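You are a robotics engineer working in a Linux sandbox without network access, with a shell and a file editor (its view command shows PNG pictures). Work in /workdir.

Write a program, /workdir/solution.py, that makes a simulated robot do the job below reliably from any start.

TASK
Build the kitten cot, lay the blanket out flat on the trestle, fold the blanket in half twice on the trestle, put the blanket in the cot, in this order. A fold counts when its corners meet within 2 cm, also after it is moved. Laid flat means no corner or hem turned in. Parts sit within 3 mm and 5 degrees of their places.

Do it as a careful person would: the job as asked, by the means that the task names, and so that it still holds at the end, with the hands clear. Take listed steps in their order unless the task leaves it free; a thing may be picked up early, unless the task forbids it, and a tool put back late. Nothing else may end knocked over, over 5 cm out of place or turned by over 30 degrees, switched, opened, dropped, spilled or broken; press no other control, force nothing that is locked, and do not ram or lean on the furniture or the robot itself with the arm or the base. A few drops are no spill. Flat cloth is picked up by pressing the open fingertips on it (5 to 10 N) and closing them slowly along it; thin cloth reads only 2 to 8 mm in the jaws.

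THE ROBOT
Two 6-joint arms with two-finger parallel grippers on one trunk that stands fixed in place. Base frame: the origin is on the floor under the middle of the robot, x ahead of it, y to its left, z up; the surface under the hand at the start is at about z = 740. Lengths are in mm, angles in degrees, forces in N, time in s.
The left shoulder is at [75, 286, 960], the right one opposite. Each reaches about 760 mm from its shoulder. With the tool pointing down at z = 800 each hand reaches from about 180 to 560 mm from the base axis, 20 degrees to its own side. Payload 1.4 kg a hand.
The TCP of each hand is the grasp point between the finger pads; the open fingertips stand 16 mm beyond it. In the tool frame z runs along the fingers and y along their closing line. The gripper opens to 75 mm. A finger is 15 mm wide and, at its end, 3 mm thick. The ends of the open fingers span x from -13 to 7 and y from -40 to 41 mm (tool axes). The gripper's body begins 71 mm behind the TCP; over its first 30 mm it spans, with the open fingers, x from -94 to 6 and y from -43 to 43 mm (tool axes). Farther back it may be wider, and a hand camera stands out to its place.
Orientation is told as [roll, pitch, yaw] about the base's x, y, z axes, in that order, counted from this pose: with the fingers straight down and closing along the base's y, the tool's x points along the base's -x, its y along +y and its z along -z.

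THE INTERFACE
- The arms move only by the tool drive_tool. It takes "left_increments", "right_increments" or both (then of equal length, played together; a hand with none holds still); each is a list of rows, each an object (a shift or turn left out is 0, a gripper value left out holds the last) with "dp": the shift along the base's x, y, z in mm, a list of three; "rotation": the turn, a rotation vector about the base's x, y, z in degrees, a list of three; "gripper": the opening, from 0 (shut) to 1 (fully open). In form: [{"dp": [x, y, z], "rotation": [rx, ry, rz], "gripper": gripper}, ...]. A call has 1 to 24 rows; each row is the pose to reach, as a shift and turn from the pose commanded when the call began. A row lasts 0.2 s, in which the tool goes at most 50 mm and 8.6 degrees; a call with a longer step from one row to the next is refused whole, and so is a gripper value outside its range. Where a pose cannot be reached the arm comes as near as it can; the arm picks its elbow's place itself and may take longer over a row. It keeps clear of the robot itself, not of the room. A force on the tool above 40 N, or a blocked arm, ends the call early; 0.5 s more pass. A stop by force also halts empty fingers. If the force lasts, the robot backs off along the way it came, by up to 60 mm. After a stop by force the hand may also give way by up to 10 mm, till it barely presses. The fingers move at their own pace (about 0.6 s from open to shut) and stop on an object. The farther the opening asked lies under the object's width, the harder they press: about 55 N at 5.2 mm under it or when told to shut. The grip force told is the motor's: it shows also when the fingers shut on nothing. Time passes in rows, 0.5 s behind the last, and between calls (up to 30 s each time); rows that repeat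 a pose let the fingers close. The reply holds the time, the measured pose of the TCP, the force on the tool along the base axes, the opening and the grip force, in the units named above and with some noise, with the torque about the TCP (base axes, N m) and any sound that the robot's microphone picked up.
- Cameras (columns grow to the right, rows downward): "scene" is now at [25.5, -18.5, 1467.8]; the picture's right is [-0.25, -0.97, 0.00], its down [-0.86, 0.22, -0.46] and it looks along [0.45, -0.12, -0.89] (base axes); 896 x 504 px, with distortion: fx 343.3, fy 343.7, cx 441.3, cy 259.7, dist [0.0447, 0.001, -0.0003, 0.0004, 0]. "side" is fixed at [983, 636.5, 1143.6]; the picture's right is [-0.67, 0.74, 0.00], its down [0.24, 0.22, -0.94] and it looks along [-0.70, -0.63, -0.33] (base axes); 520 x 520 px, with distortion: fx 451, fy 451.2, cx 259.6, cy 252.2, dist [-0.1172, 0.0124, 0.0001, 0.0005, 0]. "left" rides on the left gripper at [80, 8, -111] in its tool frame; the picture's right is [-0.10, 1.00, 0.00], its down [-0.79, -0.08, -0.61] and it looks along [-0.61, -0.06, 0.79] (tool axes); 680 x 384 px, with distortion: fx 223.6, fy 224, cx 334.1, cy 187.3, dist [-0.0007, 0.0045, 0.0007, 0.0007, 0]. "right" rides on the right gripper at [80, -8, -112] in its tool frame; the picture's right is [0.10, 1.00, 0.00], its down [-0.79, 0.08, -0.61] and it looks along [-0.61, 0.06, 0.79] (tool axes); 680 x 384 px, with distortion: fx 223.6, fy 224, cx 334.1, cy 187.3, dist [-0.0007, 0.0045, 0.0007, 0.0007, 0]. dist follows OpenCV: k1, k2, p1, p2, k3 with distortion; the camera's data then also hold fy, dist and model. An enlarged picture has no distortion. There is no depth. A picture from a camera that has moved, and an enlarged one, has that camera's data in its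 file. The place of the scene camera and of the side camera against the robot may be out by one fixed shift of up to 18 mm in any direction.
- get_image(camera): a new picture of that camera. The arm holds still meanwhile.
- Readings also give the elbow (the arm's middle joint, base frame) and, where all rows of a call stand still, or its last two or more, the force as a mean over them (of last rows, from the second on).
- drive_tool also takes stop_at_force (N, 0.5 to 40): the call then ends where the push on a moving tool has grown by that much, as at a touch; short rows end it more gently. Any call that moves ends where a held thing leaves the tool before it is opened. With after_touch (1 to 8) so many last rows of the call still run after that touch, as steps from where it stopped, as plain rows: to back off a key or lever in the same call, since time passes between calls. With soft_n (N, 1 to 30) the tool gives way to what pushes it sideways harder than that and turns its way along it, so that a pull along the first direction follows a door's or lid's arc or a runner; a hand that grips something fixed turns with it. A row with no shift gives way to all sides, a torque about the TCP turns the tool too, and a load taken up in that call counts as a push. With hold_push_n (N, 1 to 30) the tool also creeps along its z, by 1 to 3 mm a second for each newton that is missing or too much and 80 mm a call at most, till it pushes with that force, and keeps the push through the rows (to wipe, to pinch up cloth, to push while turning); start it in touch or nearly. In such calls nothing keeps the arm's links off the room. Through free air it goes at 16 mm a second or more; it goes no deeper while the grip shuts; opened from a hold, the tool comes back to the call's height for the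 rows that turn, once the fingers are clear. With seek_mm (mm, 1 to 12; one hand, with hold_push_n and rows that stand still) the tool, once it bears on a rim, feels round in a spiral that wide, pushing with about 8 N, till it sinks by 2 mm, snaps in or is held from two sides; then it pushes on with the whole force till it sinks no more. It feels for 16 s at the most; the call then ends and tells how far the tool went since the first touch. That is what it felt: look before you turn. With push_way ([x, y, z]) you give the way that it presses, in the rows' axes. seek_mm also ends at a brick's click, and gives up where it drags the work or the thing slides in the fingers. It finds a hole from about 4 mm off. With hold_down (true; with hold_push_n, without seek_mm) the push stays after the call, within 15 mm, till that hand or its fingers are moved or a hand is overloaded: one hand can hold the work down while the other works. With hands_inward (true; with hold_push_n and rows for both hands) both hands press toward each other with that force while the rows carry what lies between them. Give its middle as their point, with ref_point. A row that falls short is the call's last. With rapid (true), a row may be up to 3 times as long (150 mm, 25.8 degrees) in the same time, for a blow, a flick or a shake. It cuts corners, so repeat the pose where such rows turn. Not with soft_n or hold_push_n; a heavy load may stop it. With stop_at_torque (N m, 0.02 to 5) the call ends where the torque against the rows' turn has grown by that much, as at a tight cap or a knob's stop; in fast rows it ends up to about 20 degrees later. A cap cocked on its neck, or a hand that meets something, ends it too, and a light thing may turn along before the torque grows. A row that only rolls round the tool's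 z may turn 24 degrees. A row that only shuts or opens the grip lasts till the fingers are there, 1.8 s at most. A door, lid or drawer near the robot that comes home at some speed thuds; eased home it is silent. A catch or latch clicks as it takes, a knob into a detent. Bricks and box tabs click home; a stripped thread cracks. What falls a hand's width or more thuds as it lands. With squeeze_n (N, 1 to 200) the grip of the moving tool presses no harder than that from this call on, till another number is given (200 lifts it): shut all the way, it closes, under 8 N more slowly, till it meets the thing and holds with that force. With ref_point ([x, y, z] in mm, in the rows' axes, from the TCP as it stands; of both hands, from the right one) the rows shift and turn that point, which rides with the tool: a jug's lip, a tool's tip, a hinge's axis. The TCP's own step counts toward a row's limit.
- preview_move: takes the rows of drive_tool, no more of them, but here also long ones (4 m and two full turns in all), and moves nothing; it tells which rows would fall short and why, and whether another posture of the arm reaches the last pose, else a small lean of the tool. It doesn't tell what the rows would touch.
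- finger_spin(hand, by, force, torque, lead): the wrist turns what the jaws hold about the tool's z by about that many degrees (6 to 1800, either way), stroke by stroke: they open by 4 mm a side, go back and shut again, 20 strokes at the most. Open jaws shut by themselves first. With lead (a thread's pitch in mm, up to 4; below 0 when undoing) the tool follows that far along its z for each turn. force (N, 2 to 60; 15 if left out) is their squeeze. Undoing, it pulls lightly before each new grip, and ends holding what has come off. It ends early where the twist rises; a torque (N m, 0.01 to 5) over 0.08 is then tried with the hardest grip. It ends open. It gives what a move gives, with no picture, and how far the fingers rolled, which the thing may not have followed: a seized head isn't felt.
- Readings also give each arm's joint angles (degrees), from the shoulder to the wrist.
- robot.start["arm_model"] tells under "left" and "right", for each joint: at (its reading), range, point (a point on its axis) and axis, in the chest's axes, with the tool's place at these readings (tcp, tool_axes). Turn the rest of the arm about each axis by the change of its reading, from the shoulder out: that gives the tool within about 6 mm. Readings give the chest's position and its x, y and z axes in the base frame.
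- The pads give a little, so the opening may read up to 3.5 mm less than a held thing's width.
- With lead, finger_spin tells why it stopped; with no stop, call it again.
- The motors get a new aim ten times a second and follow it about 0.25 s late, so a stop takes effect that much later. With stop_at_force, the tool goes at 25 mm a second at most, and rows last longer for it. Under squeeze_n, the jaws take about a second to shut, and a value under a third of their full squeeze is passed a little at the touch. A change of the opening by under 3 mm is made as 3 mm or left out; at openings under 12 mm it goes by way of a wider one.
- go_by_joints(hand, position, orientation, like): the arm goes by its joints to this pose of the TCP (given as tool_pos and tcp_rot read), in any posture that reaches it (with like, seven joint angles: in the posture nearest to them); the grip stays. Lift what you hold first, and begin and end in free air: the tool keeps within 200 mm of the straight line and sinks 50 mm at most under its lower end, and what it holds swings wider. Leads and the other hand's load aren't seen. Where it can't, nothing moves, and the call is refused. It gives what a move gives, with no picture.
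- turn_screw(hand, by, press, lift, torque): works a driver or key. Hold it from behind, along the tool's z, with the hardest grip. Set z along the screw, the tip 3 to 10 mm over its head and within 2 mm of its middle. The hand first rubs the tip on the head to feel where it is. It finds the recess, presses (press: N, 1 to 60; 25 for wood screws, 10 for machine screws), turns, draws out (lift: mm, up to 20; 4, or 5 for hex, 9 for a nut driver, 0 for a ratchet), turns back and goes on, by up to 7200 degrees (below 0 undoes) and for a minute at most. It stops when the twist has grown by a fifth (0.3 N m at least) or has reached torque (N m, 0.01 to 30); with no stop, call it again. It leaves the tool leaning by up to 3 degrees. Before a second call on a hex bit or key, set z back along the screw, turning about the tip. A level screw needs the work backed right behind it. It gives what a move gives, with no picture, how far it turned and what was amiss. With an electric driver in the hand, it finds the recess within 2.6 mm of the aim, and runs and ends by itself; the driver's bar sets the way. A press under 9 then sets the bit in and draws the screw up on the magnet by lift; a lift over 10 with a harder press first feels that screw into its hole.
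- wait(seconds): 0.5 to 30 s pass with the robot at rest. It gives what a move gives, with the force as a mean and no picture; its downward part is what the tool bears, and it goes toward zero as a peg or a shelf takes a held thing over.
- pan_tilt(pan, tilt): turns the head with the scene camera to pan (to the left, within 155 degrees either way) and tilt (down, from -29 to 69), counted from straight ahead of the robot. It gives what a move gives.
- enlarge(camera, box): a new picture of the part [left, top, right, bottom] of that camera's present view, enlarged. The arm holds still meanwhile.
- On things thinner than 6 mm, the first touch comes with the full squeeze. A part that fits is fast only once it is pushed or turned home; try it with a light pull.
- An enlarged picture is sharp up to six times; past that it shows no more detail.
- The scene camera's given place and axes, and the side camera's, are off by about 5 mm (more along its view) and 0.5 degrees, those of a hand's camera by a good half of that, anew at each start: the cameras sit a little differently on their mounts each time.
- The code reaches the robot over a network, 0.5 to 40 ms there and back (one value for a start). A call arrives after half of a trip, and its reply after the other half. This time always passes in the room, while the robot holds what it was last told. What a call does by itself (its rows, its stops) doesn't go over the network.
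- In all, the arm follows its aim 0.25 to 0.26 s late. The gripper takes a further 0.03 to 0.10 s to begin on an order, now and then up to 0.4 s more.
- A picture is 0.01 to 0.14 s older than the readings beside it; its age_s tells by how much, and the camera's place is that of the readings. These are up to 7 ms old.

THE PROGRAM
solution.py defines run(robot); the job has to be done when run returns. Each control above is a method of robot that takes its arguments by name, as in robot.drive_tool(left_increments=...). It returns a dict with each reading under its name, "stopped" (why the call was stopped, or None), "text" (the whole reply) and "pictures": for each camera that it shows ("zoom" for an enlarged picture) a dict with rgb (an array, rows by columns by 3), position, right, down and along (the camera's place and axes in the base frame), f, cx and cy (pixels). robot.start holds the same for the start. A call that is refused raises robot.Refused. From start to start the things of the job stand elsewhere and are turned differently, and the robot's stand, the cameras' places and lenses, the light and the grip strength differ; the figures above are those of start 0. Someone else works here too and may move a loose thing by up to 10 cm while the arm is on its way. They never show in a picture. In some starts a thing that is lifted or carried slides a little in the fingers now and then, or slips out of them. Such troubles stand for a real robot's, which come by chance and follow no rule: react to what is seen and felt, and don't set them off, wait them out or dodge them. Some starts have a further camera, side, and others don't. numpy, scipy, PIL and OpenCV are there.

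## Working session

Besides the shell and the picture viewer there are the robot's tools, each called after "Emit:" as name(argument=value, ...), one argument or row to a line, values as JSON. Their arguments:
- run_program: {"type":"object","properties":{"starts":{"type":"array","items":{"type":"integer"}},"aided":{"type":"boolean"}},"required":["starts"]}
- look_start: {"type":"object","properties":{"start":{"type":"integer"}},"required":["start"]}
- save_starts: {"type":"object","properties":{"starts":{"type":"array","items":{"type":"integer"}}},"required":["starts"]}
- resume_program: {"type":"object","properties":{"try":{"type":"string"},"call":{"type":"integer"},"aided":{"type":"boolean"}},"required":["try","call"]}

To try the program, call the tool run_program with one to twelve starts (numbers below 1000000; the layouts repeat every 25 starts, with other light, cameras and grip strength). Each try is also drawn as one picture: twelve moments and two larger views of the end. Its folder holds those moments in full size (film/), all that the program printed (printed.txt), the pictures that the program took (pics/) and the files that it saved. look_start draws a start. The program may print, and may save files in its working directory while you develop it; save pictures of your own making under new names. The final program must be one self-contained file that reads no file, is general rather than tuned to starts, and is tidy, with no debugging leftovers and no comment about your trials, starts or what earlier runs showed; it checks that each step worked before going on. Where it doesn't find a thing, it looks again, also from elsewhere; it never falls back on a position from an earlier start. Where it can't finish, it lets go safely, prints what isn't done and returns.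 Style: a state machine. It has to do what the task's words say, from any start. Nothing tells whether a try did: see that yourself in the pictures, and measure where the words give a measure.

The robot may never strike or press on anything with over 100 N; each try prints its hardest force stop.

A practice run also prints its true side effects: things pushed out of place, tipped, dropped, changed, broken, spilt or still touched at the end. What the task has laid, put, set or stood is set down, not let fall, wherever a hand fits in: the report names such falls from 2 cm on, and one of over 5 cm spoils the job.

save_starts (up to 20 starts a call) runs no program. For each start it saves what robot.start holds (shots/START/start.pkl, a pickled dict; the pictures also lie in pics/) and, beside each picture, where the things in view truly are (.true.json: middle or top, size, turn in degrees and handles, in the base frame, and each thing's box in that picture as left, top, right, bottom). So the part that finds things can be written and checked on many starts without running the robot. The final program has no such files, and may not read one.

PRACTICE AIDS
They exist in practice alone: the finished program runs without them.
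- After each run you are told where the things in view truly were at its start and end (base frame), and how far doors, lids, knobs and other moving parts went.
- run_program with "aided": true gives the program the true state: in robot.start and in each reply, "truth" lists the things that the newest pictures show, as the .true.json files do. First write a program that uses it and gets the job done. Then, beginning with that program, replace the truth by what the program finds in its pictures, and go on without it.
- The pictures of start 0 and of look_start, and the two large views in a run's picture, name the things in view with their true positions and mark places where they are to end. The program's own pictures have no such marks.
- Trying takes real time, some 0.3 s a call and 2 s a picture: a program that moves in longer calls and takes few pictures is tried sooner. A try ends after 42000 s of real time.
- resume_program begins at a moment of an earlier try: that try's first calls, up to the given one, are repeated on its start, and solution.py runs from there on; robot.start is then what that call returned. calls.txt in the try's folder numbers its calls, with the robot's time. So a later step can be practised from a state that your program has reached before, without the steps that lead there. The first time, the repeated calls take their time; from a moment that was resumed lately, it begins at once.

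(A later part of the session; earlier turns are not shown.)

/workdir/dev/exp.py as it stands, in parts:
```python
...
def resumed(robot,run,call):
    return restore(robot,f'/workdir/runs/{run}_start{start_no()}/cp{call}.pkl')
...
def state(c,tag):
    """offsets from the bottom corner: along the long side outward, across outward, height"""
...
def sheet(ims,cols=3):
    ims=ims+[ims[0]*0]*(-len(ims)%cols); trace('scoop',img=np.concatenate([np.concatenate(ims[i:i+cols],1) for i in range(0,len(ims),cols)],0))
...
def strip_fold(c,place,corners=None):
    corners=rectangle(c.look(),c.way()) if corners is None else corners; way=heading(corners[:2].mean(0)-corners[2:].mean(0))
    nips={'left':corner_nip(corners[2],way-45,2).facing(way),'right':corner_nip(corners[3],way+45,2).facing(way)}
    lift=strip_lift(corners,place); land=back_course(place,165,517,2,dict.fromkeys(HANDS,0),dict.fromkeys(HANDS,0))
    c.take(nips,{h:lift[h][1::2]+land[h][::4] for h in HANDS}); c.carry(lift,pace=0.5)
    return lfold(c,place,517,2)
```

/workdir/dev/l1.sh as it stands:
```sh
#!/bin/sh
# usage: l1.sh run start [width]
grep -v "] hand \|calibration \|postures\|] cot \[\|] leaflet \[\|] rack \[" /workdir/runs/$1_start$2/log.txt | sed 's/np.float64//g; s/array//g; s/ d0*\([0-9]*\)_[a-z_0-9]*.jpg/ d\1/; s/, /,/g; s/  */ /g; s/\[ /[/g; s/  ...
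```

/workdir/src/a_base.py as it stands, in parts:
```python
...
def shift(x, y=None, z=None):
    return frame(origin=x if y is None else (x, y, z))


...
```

```bash
cd /workdir; cat src/e_survey.py
```

```text
# ---------------------------------------------------------------- finding the things

HAND_MARKS = np.array([(0, 38, 0), (0, -38, 0), (86, 0, -120)], float)
STANDING = ((0.01, 0.01, 5), (20, 20, 0.05))
RESTS = [np.array(q, float) for q in ((135, 35, 55, 80, 0, 0), (-15, 5, 80, 75, 0, 0), (100, -12, 95, 80, 0, 0))]


def rest_pose(hand, which=0):
    return tool_pose(hand, RESTS[which] * (SIDE[hand], 1, 1, 1, 1, 1))


def colour_masks(picture):
    red, blue = tints(picture.rgb)
    light = cv2.GaussianBlur(picture.rgb[..., 1], (0, 0), 0.8)
    green = (red < -0.11) & (blue > -0.42) & (blue < -0.04)
    level = np.median(light[green]) if green.any() else 100.0
    return {"green": green, "lawn": (red < 0) & (blue < -0.45),
            "wood": (red > 0.13) & (red < 0.5) & (blue < -0.3),
            "cloth": (red > 0.17) & (blue > -0.14) & (red + blue > 0.17),
            "white": (np.abs(red - 0.02) < 0.11) & (blue > -0.26) & (light > min(1.05 * level, 150))}


def largest(mask, share=1.0):
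    """The largest patch of a mask, with those that have a given share of its size."""
    labels = ndimage.label(mask)[0]
    sizes = np.bincount(labels.ravel(), mask.ravel())
    return (sizes >= max(share * sizes.max(), 1))[labels]


def opened(mask, size):
    return cv2.morphologyEx(mask.view(np.uint8), cv2.MORPH_OPEN, np.ones((size, size), np.uint8)).view(bool)


class Outline:
    """The blanket's silhouette, laid onto the trestle: points 2 mm apart, counter-clockwise."""

    def __init__(self, picture, on_table, needed=True, level=TABLE_Z + 4):
        self.picture, self.points = picture, np.zeros((0, 3))
        mask = opened(colour_masks(picture)["cloth"], 3).view(np.uint8)
        mask = cv2.morphologyEx(mask, cv2.MORPH_CLOSE, np.ones((3, 3), np.uint8))
        rims = [picture.on_level(rim[:, 0], level) for rim in
                cv2.findContours(mask, cv2.RETR_EXTERNAL, cv2.CHAIN_APPROX_NONE)[0] if len(rim) > 60]
        rims = [rim for rim in rims if on_table(rim).mean() > 0.5 and abs(enclosed(rim)) > 8000]
        if rims:
            rim = max(rims, key=lambda rim: abs(enclosed(rim)))
            rim = ndimage.gaussian_filter1d(rim if enclosed(rim) > 0 else rim[::-1], 1.5, axis=0, mode="wrap")
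            rim = np.r_[rim, rim[:1]]
            run = np.r_[0, np.cumsum(norm(np.diff(rim, axis=0)))]
            self.points = np.stack([np.interp(np.arange(0, run[-1] - 1, 2.0), run, c) for c in rim.T], 1)
            self.area = enclosed(self.points)
        elif needed:
            raise Trouble("the blanket is not in sight")

    def tips(self):
        """The points where the outline sticks out, the most corner-like first."""
        points, tips = self.points, []
        bend = turning(points, 12)
        for index in np.flatnonzero((bend == ndimage.maximum_filter1d(bend, 21, mode="wrap")) & (bend > 35)):
            near = (index + np.arange(-4, 5)) % len(points)
            tips.append(Tip(points, near[np.argmax(turning(points, 4)[near])]))
        return sorted(tips, key=lambda tip: -tip.score)


class Tip:
    """A point of an outline, with the two edges that meet there and how much it looks like a true corner."""

    def __init__(self, points, index):
        self.index, self.point = index, points[index]
        arms = [points[(index + way * np.arange(2, 16)) % len(points)] for way in (1, -1)]
        self.edges = unit([arm[-4:].mean(0) - arm[:4].mean(0) for arm in arms])
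        self.inward = heading(self.edges.sum(0))
        self.angle = np.degrees(np.arccos(self.edges[0] @ self.edges[1]))
        self.bow = max(np.abs(np.cross(edge, arm - arm.mean(0))[:, 2]).max() for edge, arm in zip(self.edges, arms))
        self.score = np.exp(-((self.angle - 88) / 22) ** 2 - (self.bow / 1.5) ** 2)


def turning(points, span):
    """By how many degrees a closed line turns left over a span of points on either side."""
    before, after = points - np.roll(points, span, 0), np.roll(points, -span, 0) - points
    return np.degrees(np.arctan2(np.cross(before, after)[:, 2], (before * after).sum(1)))


def enclosed(points):
    return np.cross(points, np.roll(points, -1, 0))[:, 2].sum() / 2


class Scene:
    """Where the things of the job are, as far as they have been seen."""

    def __init__(self, rig):
        self.rig = rig
        self.table = self.table_size = self.cot = self.leaflet = self.rack = self.heap = None
        self.boards, self.seated, self.sightings = {}, [], {hand: [] for hand in HANDS}

    def boxes(self, *left_out):
        items = [(pose, np.concatenate(BOARDS[name])) for name, pose in self.boards.items() if name not in left_out]
        if self.cot is not None and "cot" not in left_out:
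            items += [(self.cot, part) for part in COT_BOXES]
        if self.heap is not None and "blanket" not in left_out:
            items.append(self.heap)
        if self.rack is not None and "rack" not in left_out:
            items.append((self.rack, RACK))
        if self.leaflet is not None and "leaflet" not in left_out:
            items.append((self.leaflet @ frame(turn(EX, -26.6)), block((-210, 210), (0, 110), (0, 297))))
        return BODY + Boxes(items + ([] if "table" in left_out else TABLE_TOP.items))

    def rest(self, hands=HANDS, which=0):
        self.rig.travel({hand: rest_pose(hand, which) for hand in hands}, self.boxes())

    def step_aside(self, hands, points):
        """Moves arms as little as it takes for the head camera to see the points."""
        rig, goals = self.rig, {}
        for hand in hands:
            if sight(rig.view.eye, points, rig.balls(hand)).min() > 12:
                continue
            now = rig.posture(hand)
            joints = np.array([(SIDE[hand] * swing, *bends, 0, np.clip(now[5] + SIDE[hand] * swing - now[0], -100, 100))
                               for swing in range(-40, 146, 5)
                               for bends in ((-12, 110, 70), (10, 95, 65), (35, 60, 70), (60, 30, 60))], float)
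            balls = arm_balls(hand, joints)
            costs = (np.abs(joints - now).max(1) + 6 * np.maximum(15 - sight(rig.view.eye, points, balls).min(1), 0)
                     + 1e3 * (np.minimum(clearance(balls, self.boxes()), between(balls, rig.balls(OTHER[hand]))) < 35))
            goals[hand] = tool_pose(hand, joints[np.argmin(costs)])
        if goals:
            rig.travel(goals, self.boxes())

    def make_way(self, hand, poses):
        """Takes the other arm out of the way of a hand that is to go to these poses."""
        rig = self.rig
        balls = arm_balls(hand, solve_arm(hand, np.asarray(poses))[0], load=rig.load[hand])
        for which in (2, 0):
            if between(balls, rig.balls(OTHER[hand])).min() < 80:
                self.rest([OTHER[hand]], which)

    def close_up(self, subject, points, camera="scene"):
        """A close-up of the cot or of a board, in which the robot and the other boards count as hidden."""
        rig = self.rig
        picture = rig.close_up(points, 8, camera)
        solids = [apply(pose, part * (1.02, 1.6, 1.03)) for name, pose in self.boards.items() if name != subject
                  for part in BOARDS[name]]
        for hand in HANDS:
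            if subject == "cot" and len(rig.load[hand]):
                solids.append(apply(rig.pose(hand), rig.load[hand][:, None, :3] + block(*[(-8, 8)] * 3)).reshape(-1, 3))
            picture.hidden |= shade(picture, arm_balls(hand, rig.joints(hand), rig.gap(hand)), 3 if hand == camera else 9)
        picture.hidden |= fill(picture, solids + ([] if camera in HANDS else [BEAM + 3 * EX]))
        return picture

    def view_from(self, hand, name, pose):
        """Views of a board over the cot by a hand's camera, whose place is taken from the cot."""
        solids = [apply(pose, part) for part in BOARDS[name]]
        picture = self.close_up(name, np.concatenate([apply(self.cot, COT_RIM), *solids]), hand)
        seen, support = fit_shape([(picture, wooden(picture), COT)], self.cot, (25, 8), (1, 6), solids, 1.0)
        trace("view", support, (inverse(self.cot) @ seen)[:3, 3], turn_vector((inverse(self.cot) @ seen)[:3, :3]))
        if support < 0.5:
            return []
        picture.pose = self.cot @ inverse(seen) @ picture.pose
        face = [part[part[:, 1] * apply(inverse(pose), picture.eye)[1] > 0] for part in BOARDS[name]]
        return [(picture, looks(picture), parts) for parts in (face, BOARDS[name])]

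    def see_board(self, name, guess, loose, lookout=None):
        """The pose of a board near a guess, or None; a second view may come from the lookout hand."""
        picture = self.close_up(name, apply(guess, np.concatenate(BOARDS[name])))
        picture.hidden |= fill(picture, [apply(pose, solid) for pose, solid in ((self.rack, RACK), (self.leaflet, LEAFLET[0]))
                                         if pose is not None])
        views = [(picture, colourless(picture), BOARDS[name])] + (self.view_from(lookout, name, guess) if lookout else [])
        sides = [apply(self.cot, part) for part in COT_BOXES[1:]]
        for picture, _, _ in views:
            picture.hidden |= fill(picture, [side for side in sides if apply(inverse(guess), side)[:, 2].max() > 0
                                             and guess[2, 3] < TABLE_Z + POST_TOP + 25])
        pose, support = fit_shape(views, guess, (24, 6), loose, swelling=1.0)
        trace("board", name, support, (inverse(guess) @ pose)[:3, 3], turn_vector((inverse(guess) @ pose)[:3, :3]), board=name, pose=inverse(self.cot) @ pose, show=(picture, BOARDS[name], pose))
        return pose if support > (0.7 if len(views) > 1 else 0.55) else None

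    def balance_colours(self):
        """Scales the colours so that the robot's own grey beam has none."""
        view = self.rig.view
        pixels = view.pixels(block(np.linspace(60, 135, 12), np.linspace(-200, 200, 40), [900]))
        colour = np.median(sample(cv2.blur(view.rgb, (5, 5)), pixels[view.shows(pixels, 3)]), 0)
        if np.isfinite(colour).all():
            self.rig.gains = self.rig.gains * np.clip(colour[1] / colour, 0.8, 1.25)

    def find_table(self, view):
        top = largest(opened(colour_masks(view)["green"], 5), 0.06)
        if top.sum() < 0.04 * top.size:
            return False
        rim = np.concatenate(cv2.findContours(top.view(np.uint8), cv2.RETR_EXTERNAL, cv2.CHAIN_APPROX_NONE)[0])
        centre, size, angle = cv2.minAreaRect(view.on_level(rim[:, 0], TABLE_Z)[:, :2].astype(np.float32))
        angle += 90 * (size[0] > size[1])
        angle += 180 * (toward(angle)[:2] @ centre < 0)
        self.table, self.table_size = frame(turn(EZ, angle), at_height(centre, TABLE_Z)), np.sort(size)
        return True

    def face_table(self):
        """Turns the head to the trestle, where it then stays."""
        rig = self.rig
        for pan in (None, 0, 50, -50):
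            if pan is not None:
                rig.reading = rig.robot.pan_tilt(pan=pan, tilt=55)
            if self.find_table(rig.look()):
                ahead = unit(at_height(self.table[:3, 3], 0)) + self.table[:3, 0]
                rig.reading = rig.robot.pan_tilt(pan=float(heading(ahead)) - 4, tilt=55)
                if self.find_table(rig.look()):
                    return
        raise Trouble("the trestle is not in sight")

    def places(self, step, inset):
        x, y = self.table_size / 2 - inset
        return apply(self.table, block(np.arange(-x, x, step), np.arange(-y, y, step), [0]))

    def evidence(self, colour, hidden=()):
        """+1 where the head camera shows a colour, -1 where it shows another, 0 where it can't tell."""
        view = self.rig.view
        masks = colour_masks(view)
        against = np.any([mask for name, mask in masks.items() if name not in (colour, "wood")], 0)
        unseen = fill(view, [BEAM, *hidden])
        for hand in HANDS:
            unseen |= shade(view, self.rig.balls(hand), 6)
            shoulder, elbow = arm_points(hand, self.rig.joints(hand))[0][:2]
            unseen |= shade(view, (np.linspace(shoulder, elbow, 8), np.full(8, 40)))
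        return (masks[colour].astype(np.float32) - against) * ~unseen

    def find_cot(self):
        """Measures the cot where it was last seen, or else searches the trestle for it."""
        for guess in (self.cot, None):
            if guess is None:
                guess, _ = search_shape(self.rig.look(), COT, self.evidence("wood"), self.places(30, 120),
                                        np.arange(0, 180, 10))
                old = self.table[:3, 0] if self.cot is None else self.cot[:3, 1]
                guess = guess @ frame(turn(EZ, 180 * (guess[:3, 1] @ old < 0)))
            picture = self.close_up("cot", apply(guess, np.concatenate(COT)))
            guess, support = fit_shape([(picture, wooden(picture), COT)], guess, (30, 10),
                                       (2, 20) if self.cot is None else STANDING)
            trace("cot", guess[:3, 3], heading(guess[:3, 0]), support)
            if support > 0.5:
                self.cot = guess
                self.boards.update({name: guess @ SEATS[name] for name in self.seated})
                return
        raise Trouble("the cot is not in sight")

    def level_camera(self):
        """Corrects the head camera so that the cot stands level on the trestle."""
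        rig = self.rig
        change = shift(rig.view.eye) @ frame(turn(np.degrees(np.cross(self.cot[:3, 2], EZ)))) @ shift(-rig.view.eye)
        change = shift(0, 0, TABLE_Z - (change @ self.cot)[2, 3]) @ change
        rig.correction, rig.view.pose, self.cot = (change @ pose for pose in (rig.correction, rig.view.pose, self.cot))

    def find_leaflet(self):
        view = self.rig.view
        yaws = heading(self.table[:3, 0]) - 90 + np.arange(-48, 49, 8)
        pose, score = search_shape(view, LEAFLET, self.evidence("white"), self.places(25, 130), yaws)
        if score > 0.4:
            pose, support = fit_shape([(view, colourless(view), LEAFLET)], pose, (40, 12), STANDING)
            trace("leaflet", pose[:3, 3], heading(pose[:3, 0]), score, support)
            self.leaflet = pose

    def find_rack(self, names):
        """Finds the rack by the boards that still stand in it."""
        parts = [apply(RACK_SLOT[name], part) for name in names for part in BOARDS[name]]
        hidden = [] if self.leaflet is None else [apply(self.leaflet, LEAFLET[0] * (1.04, 1.1, 1.03) + (0, -8, 0))]
        hidden += [apply(pose, part) for name, pose in self.boards.items() if name not in names for part in BOARDS[name]]
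        view = self.rig.view
        evidence = self.evidence("white", hidden)
        evidence *= fill(view, [apply(self.table, block(*[(-s / 2 + 8, s / 2 - 8) for s in self.table_size], [0]))])
        places = self.places(14, 60)
        near = cv2.dilate(opened(evidence > 0, 2).view(np.uint8), np.ones((31, 31), np.uint8))
        places = places[sample(near, view.pixels(places + 50 * EZ)) > 0]
        if not len(places):
            return False
        pose, score = search_shape(view, parts, evidence, places, np.arange(0, 360, 6))
        picture = self.rig.close_up(apply(pose, np.concatenate(parts)), 8)
        pose, support = fit_shape([(picture, colourless(picture), parts)], pose, (14, 5), ((0.2, 0.2, 4), (15, 15, 1)))
        trace("rack", pose[:3, 3], heading(pose[:3, 0]), score, support)
        if support > 0.55:
            self.rack = pose
            self.boards.update({name: pose @ RACK_SLOT[name] for name in names})
        return support > 0.55

    def seek_rack(self, names):
        for which in range(len(RESTS)):
            if which:
                self.rest(which=which)
                self.rig.look()
            if self.find_rack(names):
                return
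        raise Trouble("the boards are not in sight")

    def see_hand(self, hand, reach):
        """The pose of a hand as the head camera sees it, or None."""
        rig = self.rig
        pose = rig.pose(hand)
        parts, rest = gripper_shape(hand, rig.gap(hand))
        picture = rig.close_up(apply(pose, np.concatenate(parts)), 16)
        pose, support = fit_shape([(picture, dark_grey(picture), parts)], pose, (reach,), (3, 8),
                                  [apply(pose, part) for part in rest])
        pose, support = fit_shape([(picture, dark_grey(picture), parts)], pose, (reach / 2, 5), (3, 8),
                                  [apply(pose, part) for part in rest])
        trace("hand", hand, pose[:3, 3] - rig.pose(hand)[:3, 3], support)
        return pose if support > 0.65 else None

    def showing_postures(self, hand, count):
        """Varied postures over the work in which the head camera sees the fingers and the hand's camera."""
        rig, eye, rng = self.rig, self.rig.view.eye, np.random.default_rng(count)
        spots = apply(self.table, rng.uniform((-330, -480, 60), (60, 420, 230), (40000, 3)))
        turns = Rotation.from_euler("xyz", rng.uniform(-1, 1, (len(spots), 3)) * (50, 60, 130), True).as_matrix()
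        poses = frame(turns @ DOWN, spots)
        joints, slack = rig.solve(hand, poses)
        joints, poses = joints[slack > 12], poses[slack > 12]
        marks = apply(poses, HAND_MARKS)
        behind = eye + (marks - eye) * (eye[2] - TABLE_Z) / (eye[2] - marks[..., 2:])
        facing = np.einsum("nij,ni->nj", poses[:, :3, :3], unit(eye - poses[:, :3, 3]))
        centres, radii = arm_balls(hand, joints, fingers=False)
        joints = joints[self.on_table(behind, 40).all(1)
                        & ((behind[..., 0] > 240) | (np.abs(behind[..., 1]) > 620)).all(1)
                        & (facing[:, 2] > -0.75) & (np.abs(facing[:, 1]) < 0.75)
                        & (sight(eye, behind, (centres[:, :-2], radii[:-2])).min(1) > 22)
                        & (sight(eye, behind, rig.balls(OTHER[hand])).min(1) > 30)
                        & (clearance(arm_balls(hand, joints), self.boxes()) > 40)]
        spread = np.c_[joints[:, 3:] * (1, 1, 0.5), tool_pose(hand, joints)[:, :3, 3] / 3]
        chosen = [np.argmin(norm(spread - spread.mean(0)))]
        while len(chosen) < count:
            nearest = np.min([norm(spread - spread[i]) for i in chosen], 0)
            chosen.append(np.argsort(nearest)[int(0.97 * len(nearest))])
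        trace("postures", hand, len(joints))
        tour = [rig.joints(hand)]
        while chosen:
            tour.append(joints[chosen.pop(int(np.argmin(np.abs(joints[chosen] - tour[-1]).max(1))))])
        return tour[1:]

    def check_hand(self, hand, reach=14):
        """Adds a sighting of a hand, if there is one to be had, and refits its arm's calibration."""
        rig, seen = self.rig, self.see_hand(hand, reach)
        if seen is None:
            return
        marks = apply(seen, HAND_MARKS)
        self.sightings[hand].append((rig.told(hand), marks))
        told, marks = map(np.array, zip(*self.sightings[hand]))
        rays = unit(marks - rig.view.eye)

        def misses(values):
            error = apply(tool_pose(hand, Calibration(hand, values).joints(told)), HAND_MARKS) - marks - 3.0 * rays
            error -= 0.7 * rays * (error * rays).sum(-1, keepdims=True)
            return np.r_[np.ravel(error / (1 + (error / 3) ** 2) ** 0.25) / 1.5, values / Calibration.SPREAD]

        fit = optimize.least_squares(misses, rig.calibration[hand].values, x_scale=Calibration.SPREAD)
        trace("calibration", hand, len(told), fit.x[:9], fit.cost)
        aim = rig.calibration[hand].told(rig.posture(hand))
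        rig.calibration[hand] = Calibration(hand, fit.x)
        rig.goal[hand] = tool_pose(hand, rig.calibration[hand].joints(aim))

    def calibrate(self):
        """Shows each hand to the head camera in several postures."""
        rig = self.rig
        for hand in HANDS:
            for count in (7, 10):
                if len(self.sightings[hand]) < 5:
                    for posture in self.showing_postures(hand, count):
                        rig.travel({hand: tool_pose(hand, posture)}, self.boxes(), {hand: 75}, more=True)
                        rig.stay([hand])
                        self.check_hand(hand, 40 if len(self.sightings[hand]) < 3 else 20)
            if len(self.sightings[hand]) < 4:
                raise Trouble("the %s hand was not seen well enough" % hand)
            self.rest([hand], 2)

    def find_blanket(self):
        """The blanket's outline, from a close-up of where it was or else from a search of the trestle."""
        rig = self.rig
        for search in (self.heap is None, True):
            if search:
                around = Outline(rig.look(), self.on_table).points
            else:
                around = apply(self.heap[0], self.heap[1] * (1, 1, 0))
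            picture = rig.close_up(around, 14)
            outline = Outline(picture, self.on_table, search)
            if len(outline.points) and picture.shows(picture.pixels(outline.points), 3).all():
                break
        self.expect_blanket(outline.points)
        return outline

    def expect_blanket(self, points):
        centre, size, angle = cv2.minAreaRect(np.asarray(points)[:, :2].astype(np.float32))
        self.heap = (frame(turn(EZ, angle), at_height(centre, TABLE_Z)),
                     block(*[(-s / 2, s / 2) for s in size], (0, 75)))

    def on_table(self, points, inset=0.0):
        return (np.abs(apply(inverse(self.table), points)[..., :2]) < self.table_size / 2 - inset).all(-1)

    def survey(self):
        self.balance_colours()
        self.rest()
        self.face_table()
        self.find_cot()
        self.level_camera()
        self.find_table(self.rig.view)
        self.find_leaflet()
        self.find_blanket()
        self.seek_rack(list(BOARDS))
        self.rest(which=2)
        self.calibrate()
```

```bash
cd /workdir; cat > dev/e1.py <<'E'
g,sc,b,c,home=resumed(robot,'025',18)
ims=strip_fold(c,shift(330,-40,740)); sheet(ims,3); state(c,'2')
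E
echo "exec(open('/workdir/dev/e1.py').read(),{**globals(),'robot':robot})" > dev/queue.txt
```

```text
(no output)
```

Emit:
resume_program(
  try="025_start1",
  call=95,
  aided=true,
)

```text
start 1: the program ran to its end; ended at 248 s after 34 calls; force stops 0; side effects: none; picture: runs/054_start1/film.png
truly, at the start (base frame, mm): headboard middle [470.0, 336.0, 820.0], turned 25.0 degrees; footboard middle [492.0, 290.0, 781.0], turned 25.0 degrees; blanket middle [458.0, -65.0, 763.0], its own corners [[430.0, 16.0, 743.0], [577.0, 16.0, 752.0], [407.0, -172.0, 749.0], [282.0, -104.0, 743.0]], 25% lying open; trestle top [580.0, -50.0, 740.0], turned -90.0 degrees; cot top [435.0, -470.0, 768.0], turned -90.0 degrees; board rack middle [481.0, 313.0, 753.0], turned 25.0 degrees; kitten cot middle [435.0, -470.0, 782.0], turned -90.0 degrees
truly, at the end (base frame, mm): headboard middle [470.0, 336.0, 820.0], turned 25.0 degrees; footboard middle [492.0, 290.0, 781.0], turned 25.0 degrees; blanket middle [427.0, -64.0, 752.0], its own corners [[298.0, 35.0, 743.0], [306.0, 52.0, 746.0], [315.0, 15.0, 743.0], [295.0, -3.0, 743.0]], 28% lying open; trestle top [580.0, -50.0, 740.0], turned -90.0 degrees; cot top [441.0, -517.0, 768.0], turned -91.0 degrees; board rack middle [481.0, 313.0, 753.0], turned 25.0 degrees; kitten cot middle [441.0, -517.0, 782.0], turned -91.0 degrees; cot leaflet middle [759.0, -4.0, 873.0], turned -89.0 degrees
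```

```bash
cd /workdir; sh dev/l1.sh 054 1 400; cp runs/054_start1/d*scoop.jpg /tmp/m.jpg
```

```text
BEGIN Sun Jan 3 20:32:39 2027 exec(open('/workdir/dev/e1.py').read(),{**globals(),'robot':robot})
1 0s blanket 0.53 TRUE [[555,160,743],[563,139,756],[512,-363,748],[513,-350,743]] 0.52 d1
4 200s pressed [(([-0.5, 0.3, 1.4]),([0.1,-0.2,-1.])),(([-0.8, 0.4, 2.7]),([0.4, 0.4,-0.8]))] 
8 210s pinched [44,16,8,0.5,0,12,5] [('l',3.8,([2,10,36])),('r',4.2,([-9, 6,37]))] CORNER [[6,1,3],[2,21,14]] CORNER [[99,101,2]] d2
taut 169.54131106869724 151.94297747816532
hanging [[-37.0,59.0,28.0],[-57.0,39.0,19.0],[-40.0,70.0,521.0],[-24.0,90.0,509.0]]
laid [[-15.0,55.0,3.0],[-35.0,36.0,18.0],[344.0,63.0,197.0],[352.0,89.0,190.0]] [([351., 73.,192.]),([356.,-77.,191.])]
half [[-15.0,55.0,3.0],[-35.0,36.0,17.0],[70.0,70.0,140.0],[84.0,94.0,130.0]] [([6.,-1., 3.]),([4.,4.,4.])]
down [[-15.0,55.0,3.0],[-36.0,36.0,13.0],[-15.0,70.0,33.0],[7.0,89.0,34.0]] [(([-10., 77., 27.]),([0.2,-0.6,-0.8])),(([-11.,-74., 29.]),([0.3, 0.3,-0.9]))]
free [[-15.0,55.0,3.0],[-35.0,37.0,3.0],[-32.0,75.0,3.0],[-24.0,92.0,6.0]] max 56
31 244s scoop d3
33 248s blanket 0.30 TRUE [[298,35,743],[306,52,746],[315,15,743],[295,-3,743]] 0.28 d4
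FOLD2 [271 199 276 237] [-18,20,3] [-55,10,6] [-38,3,3] max 56
34 248s zoom d5
END Sun Jan 3 20:36:19 2027
```

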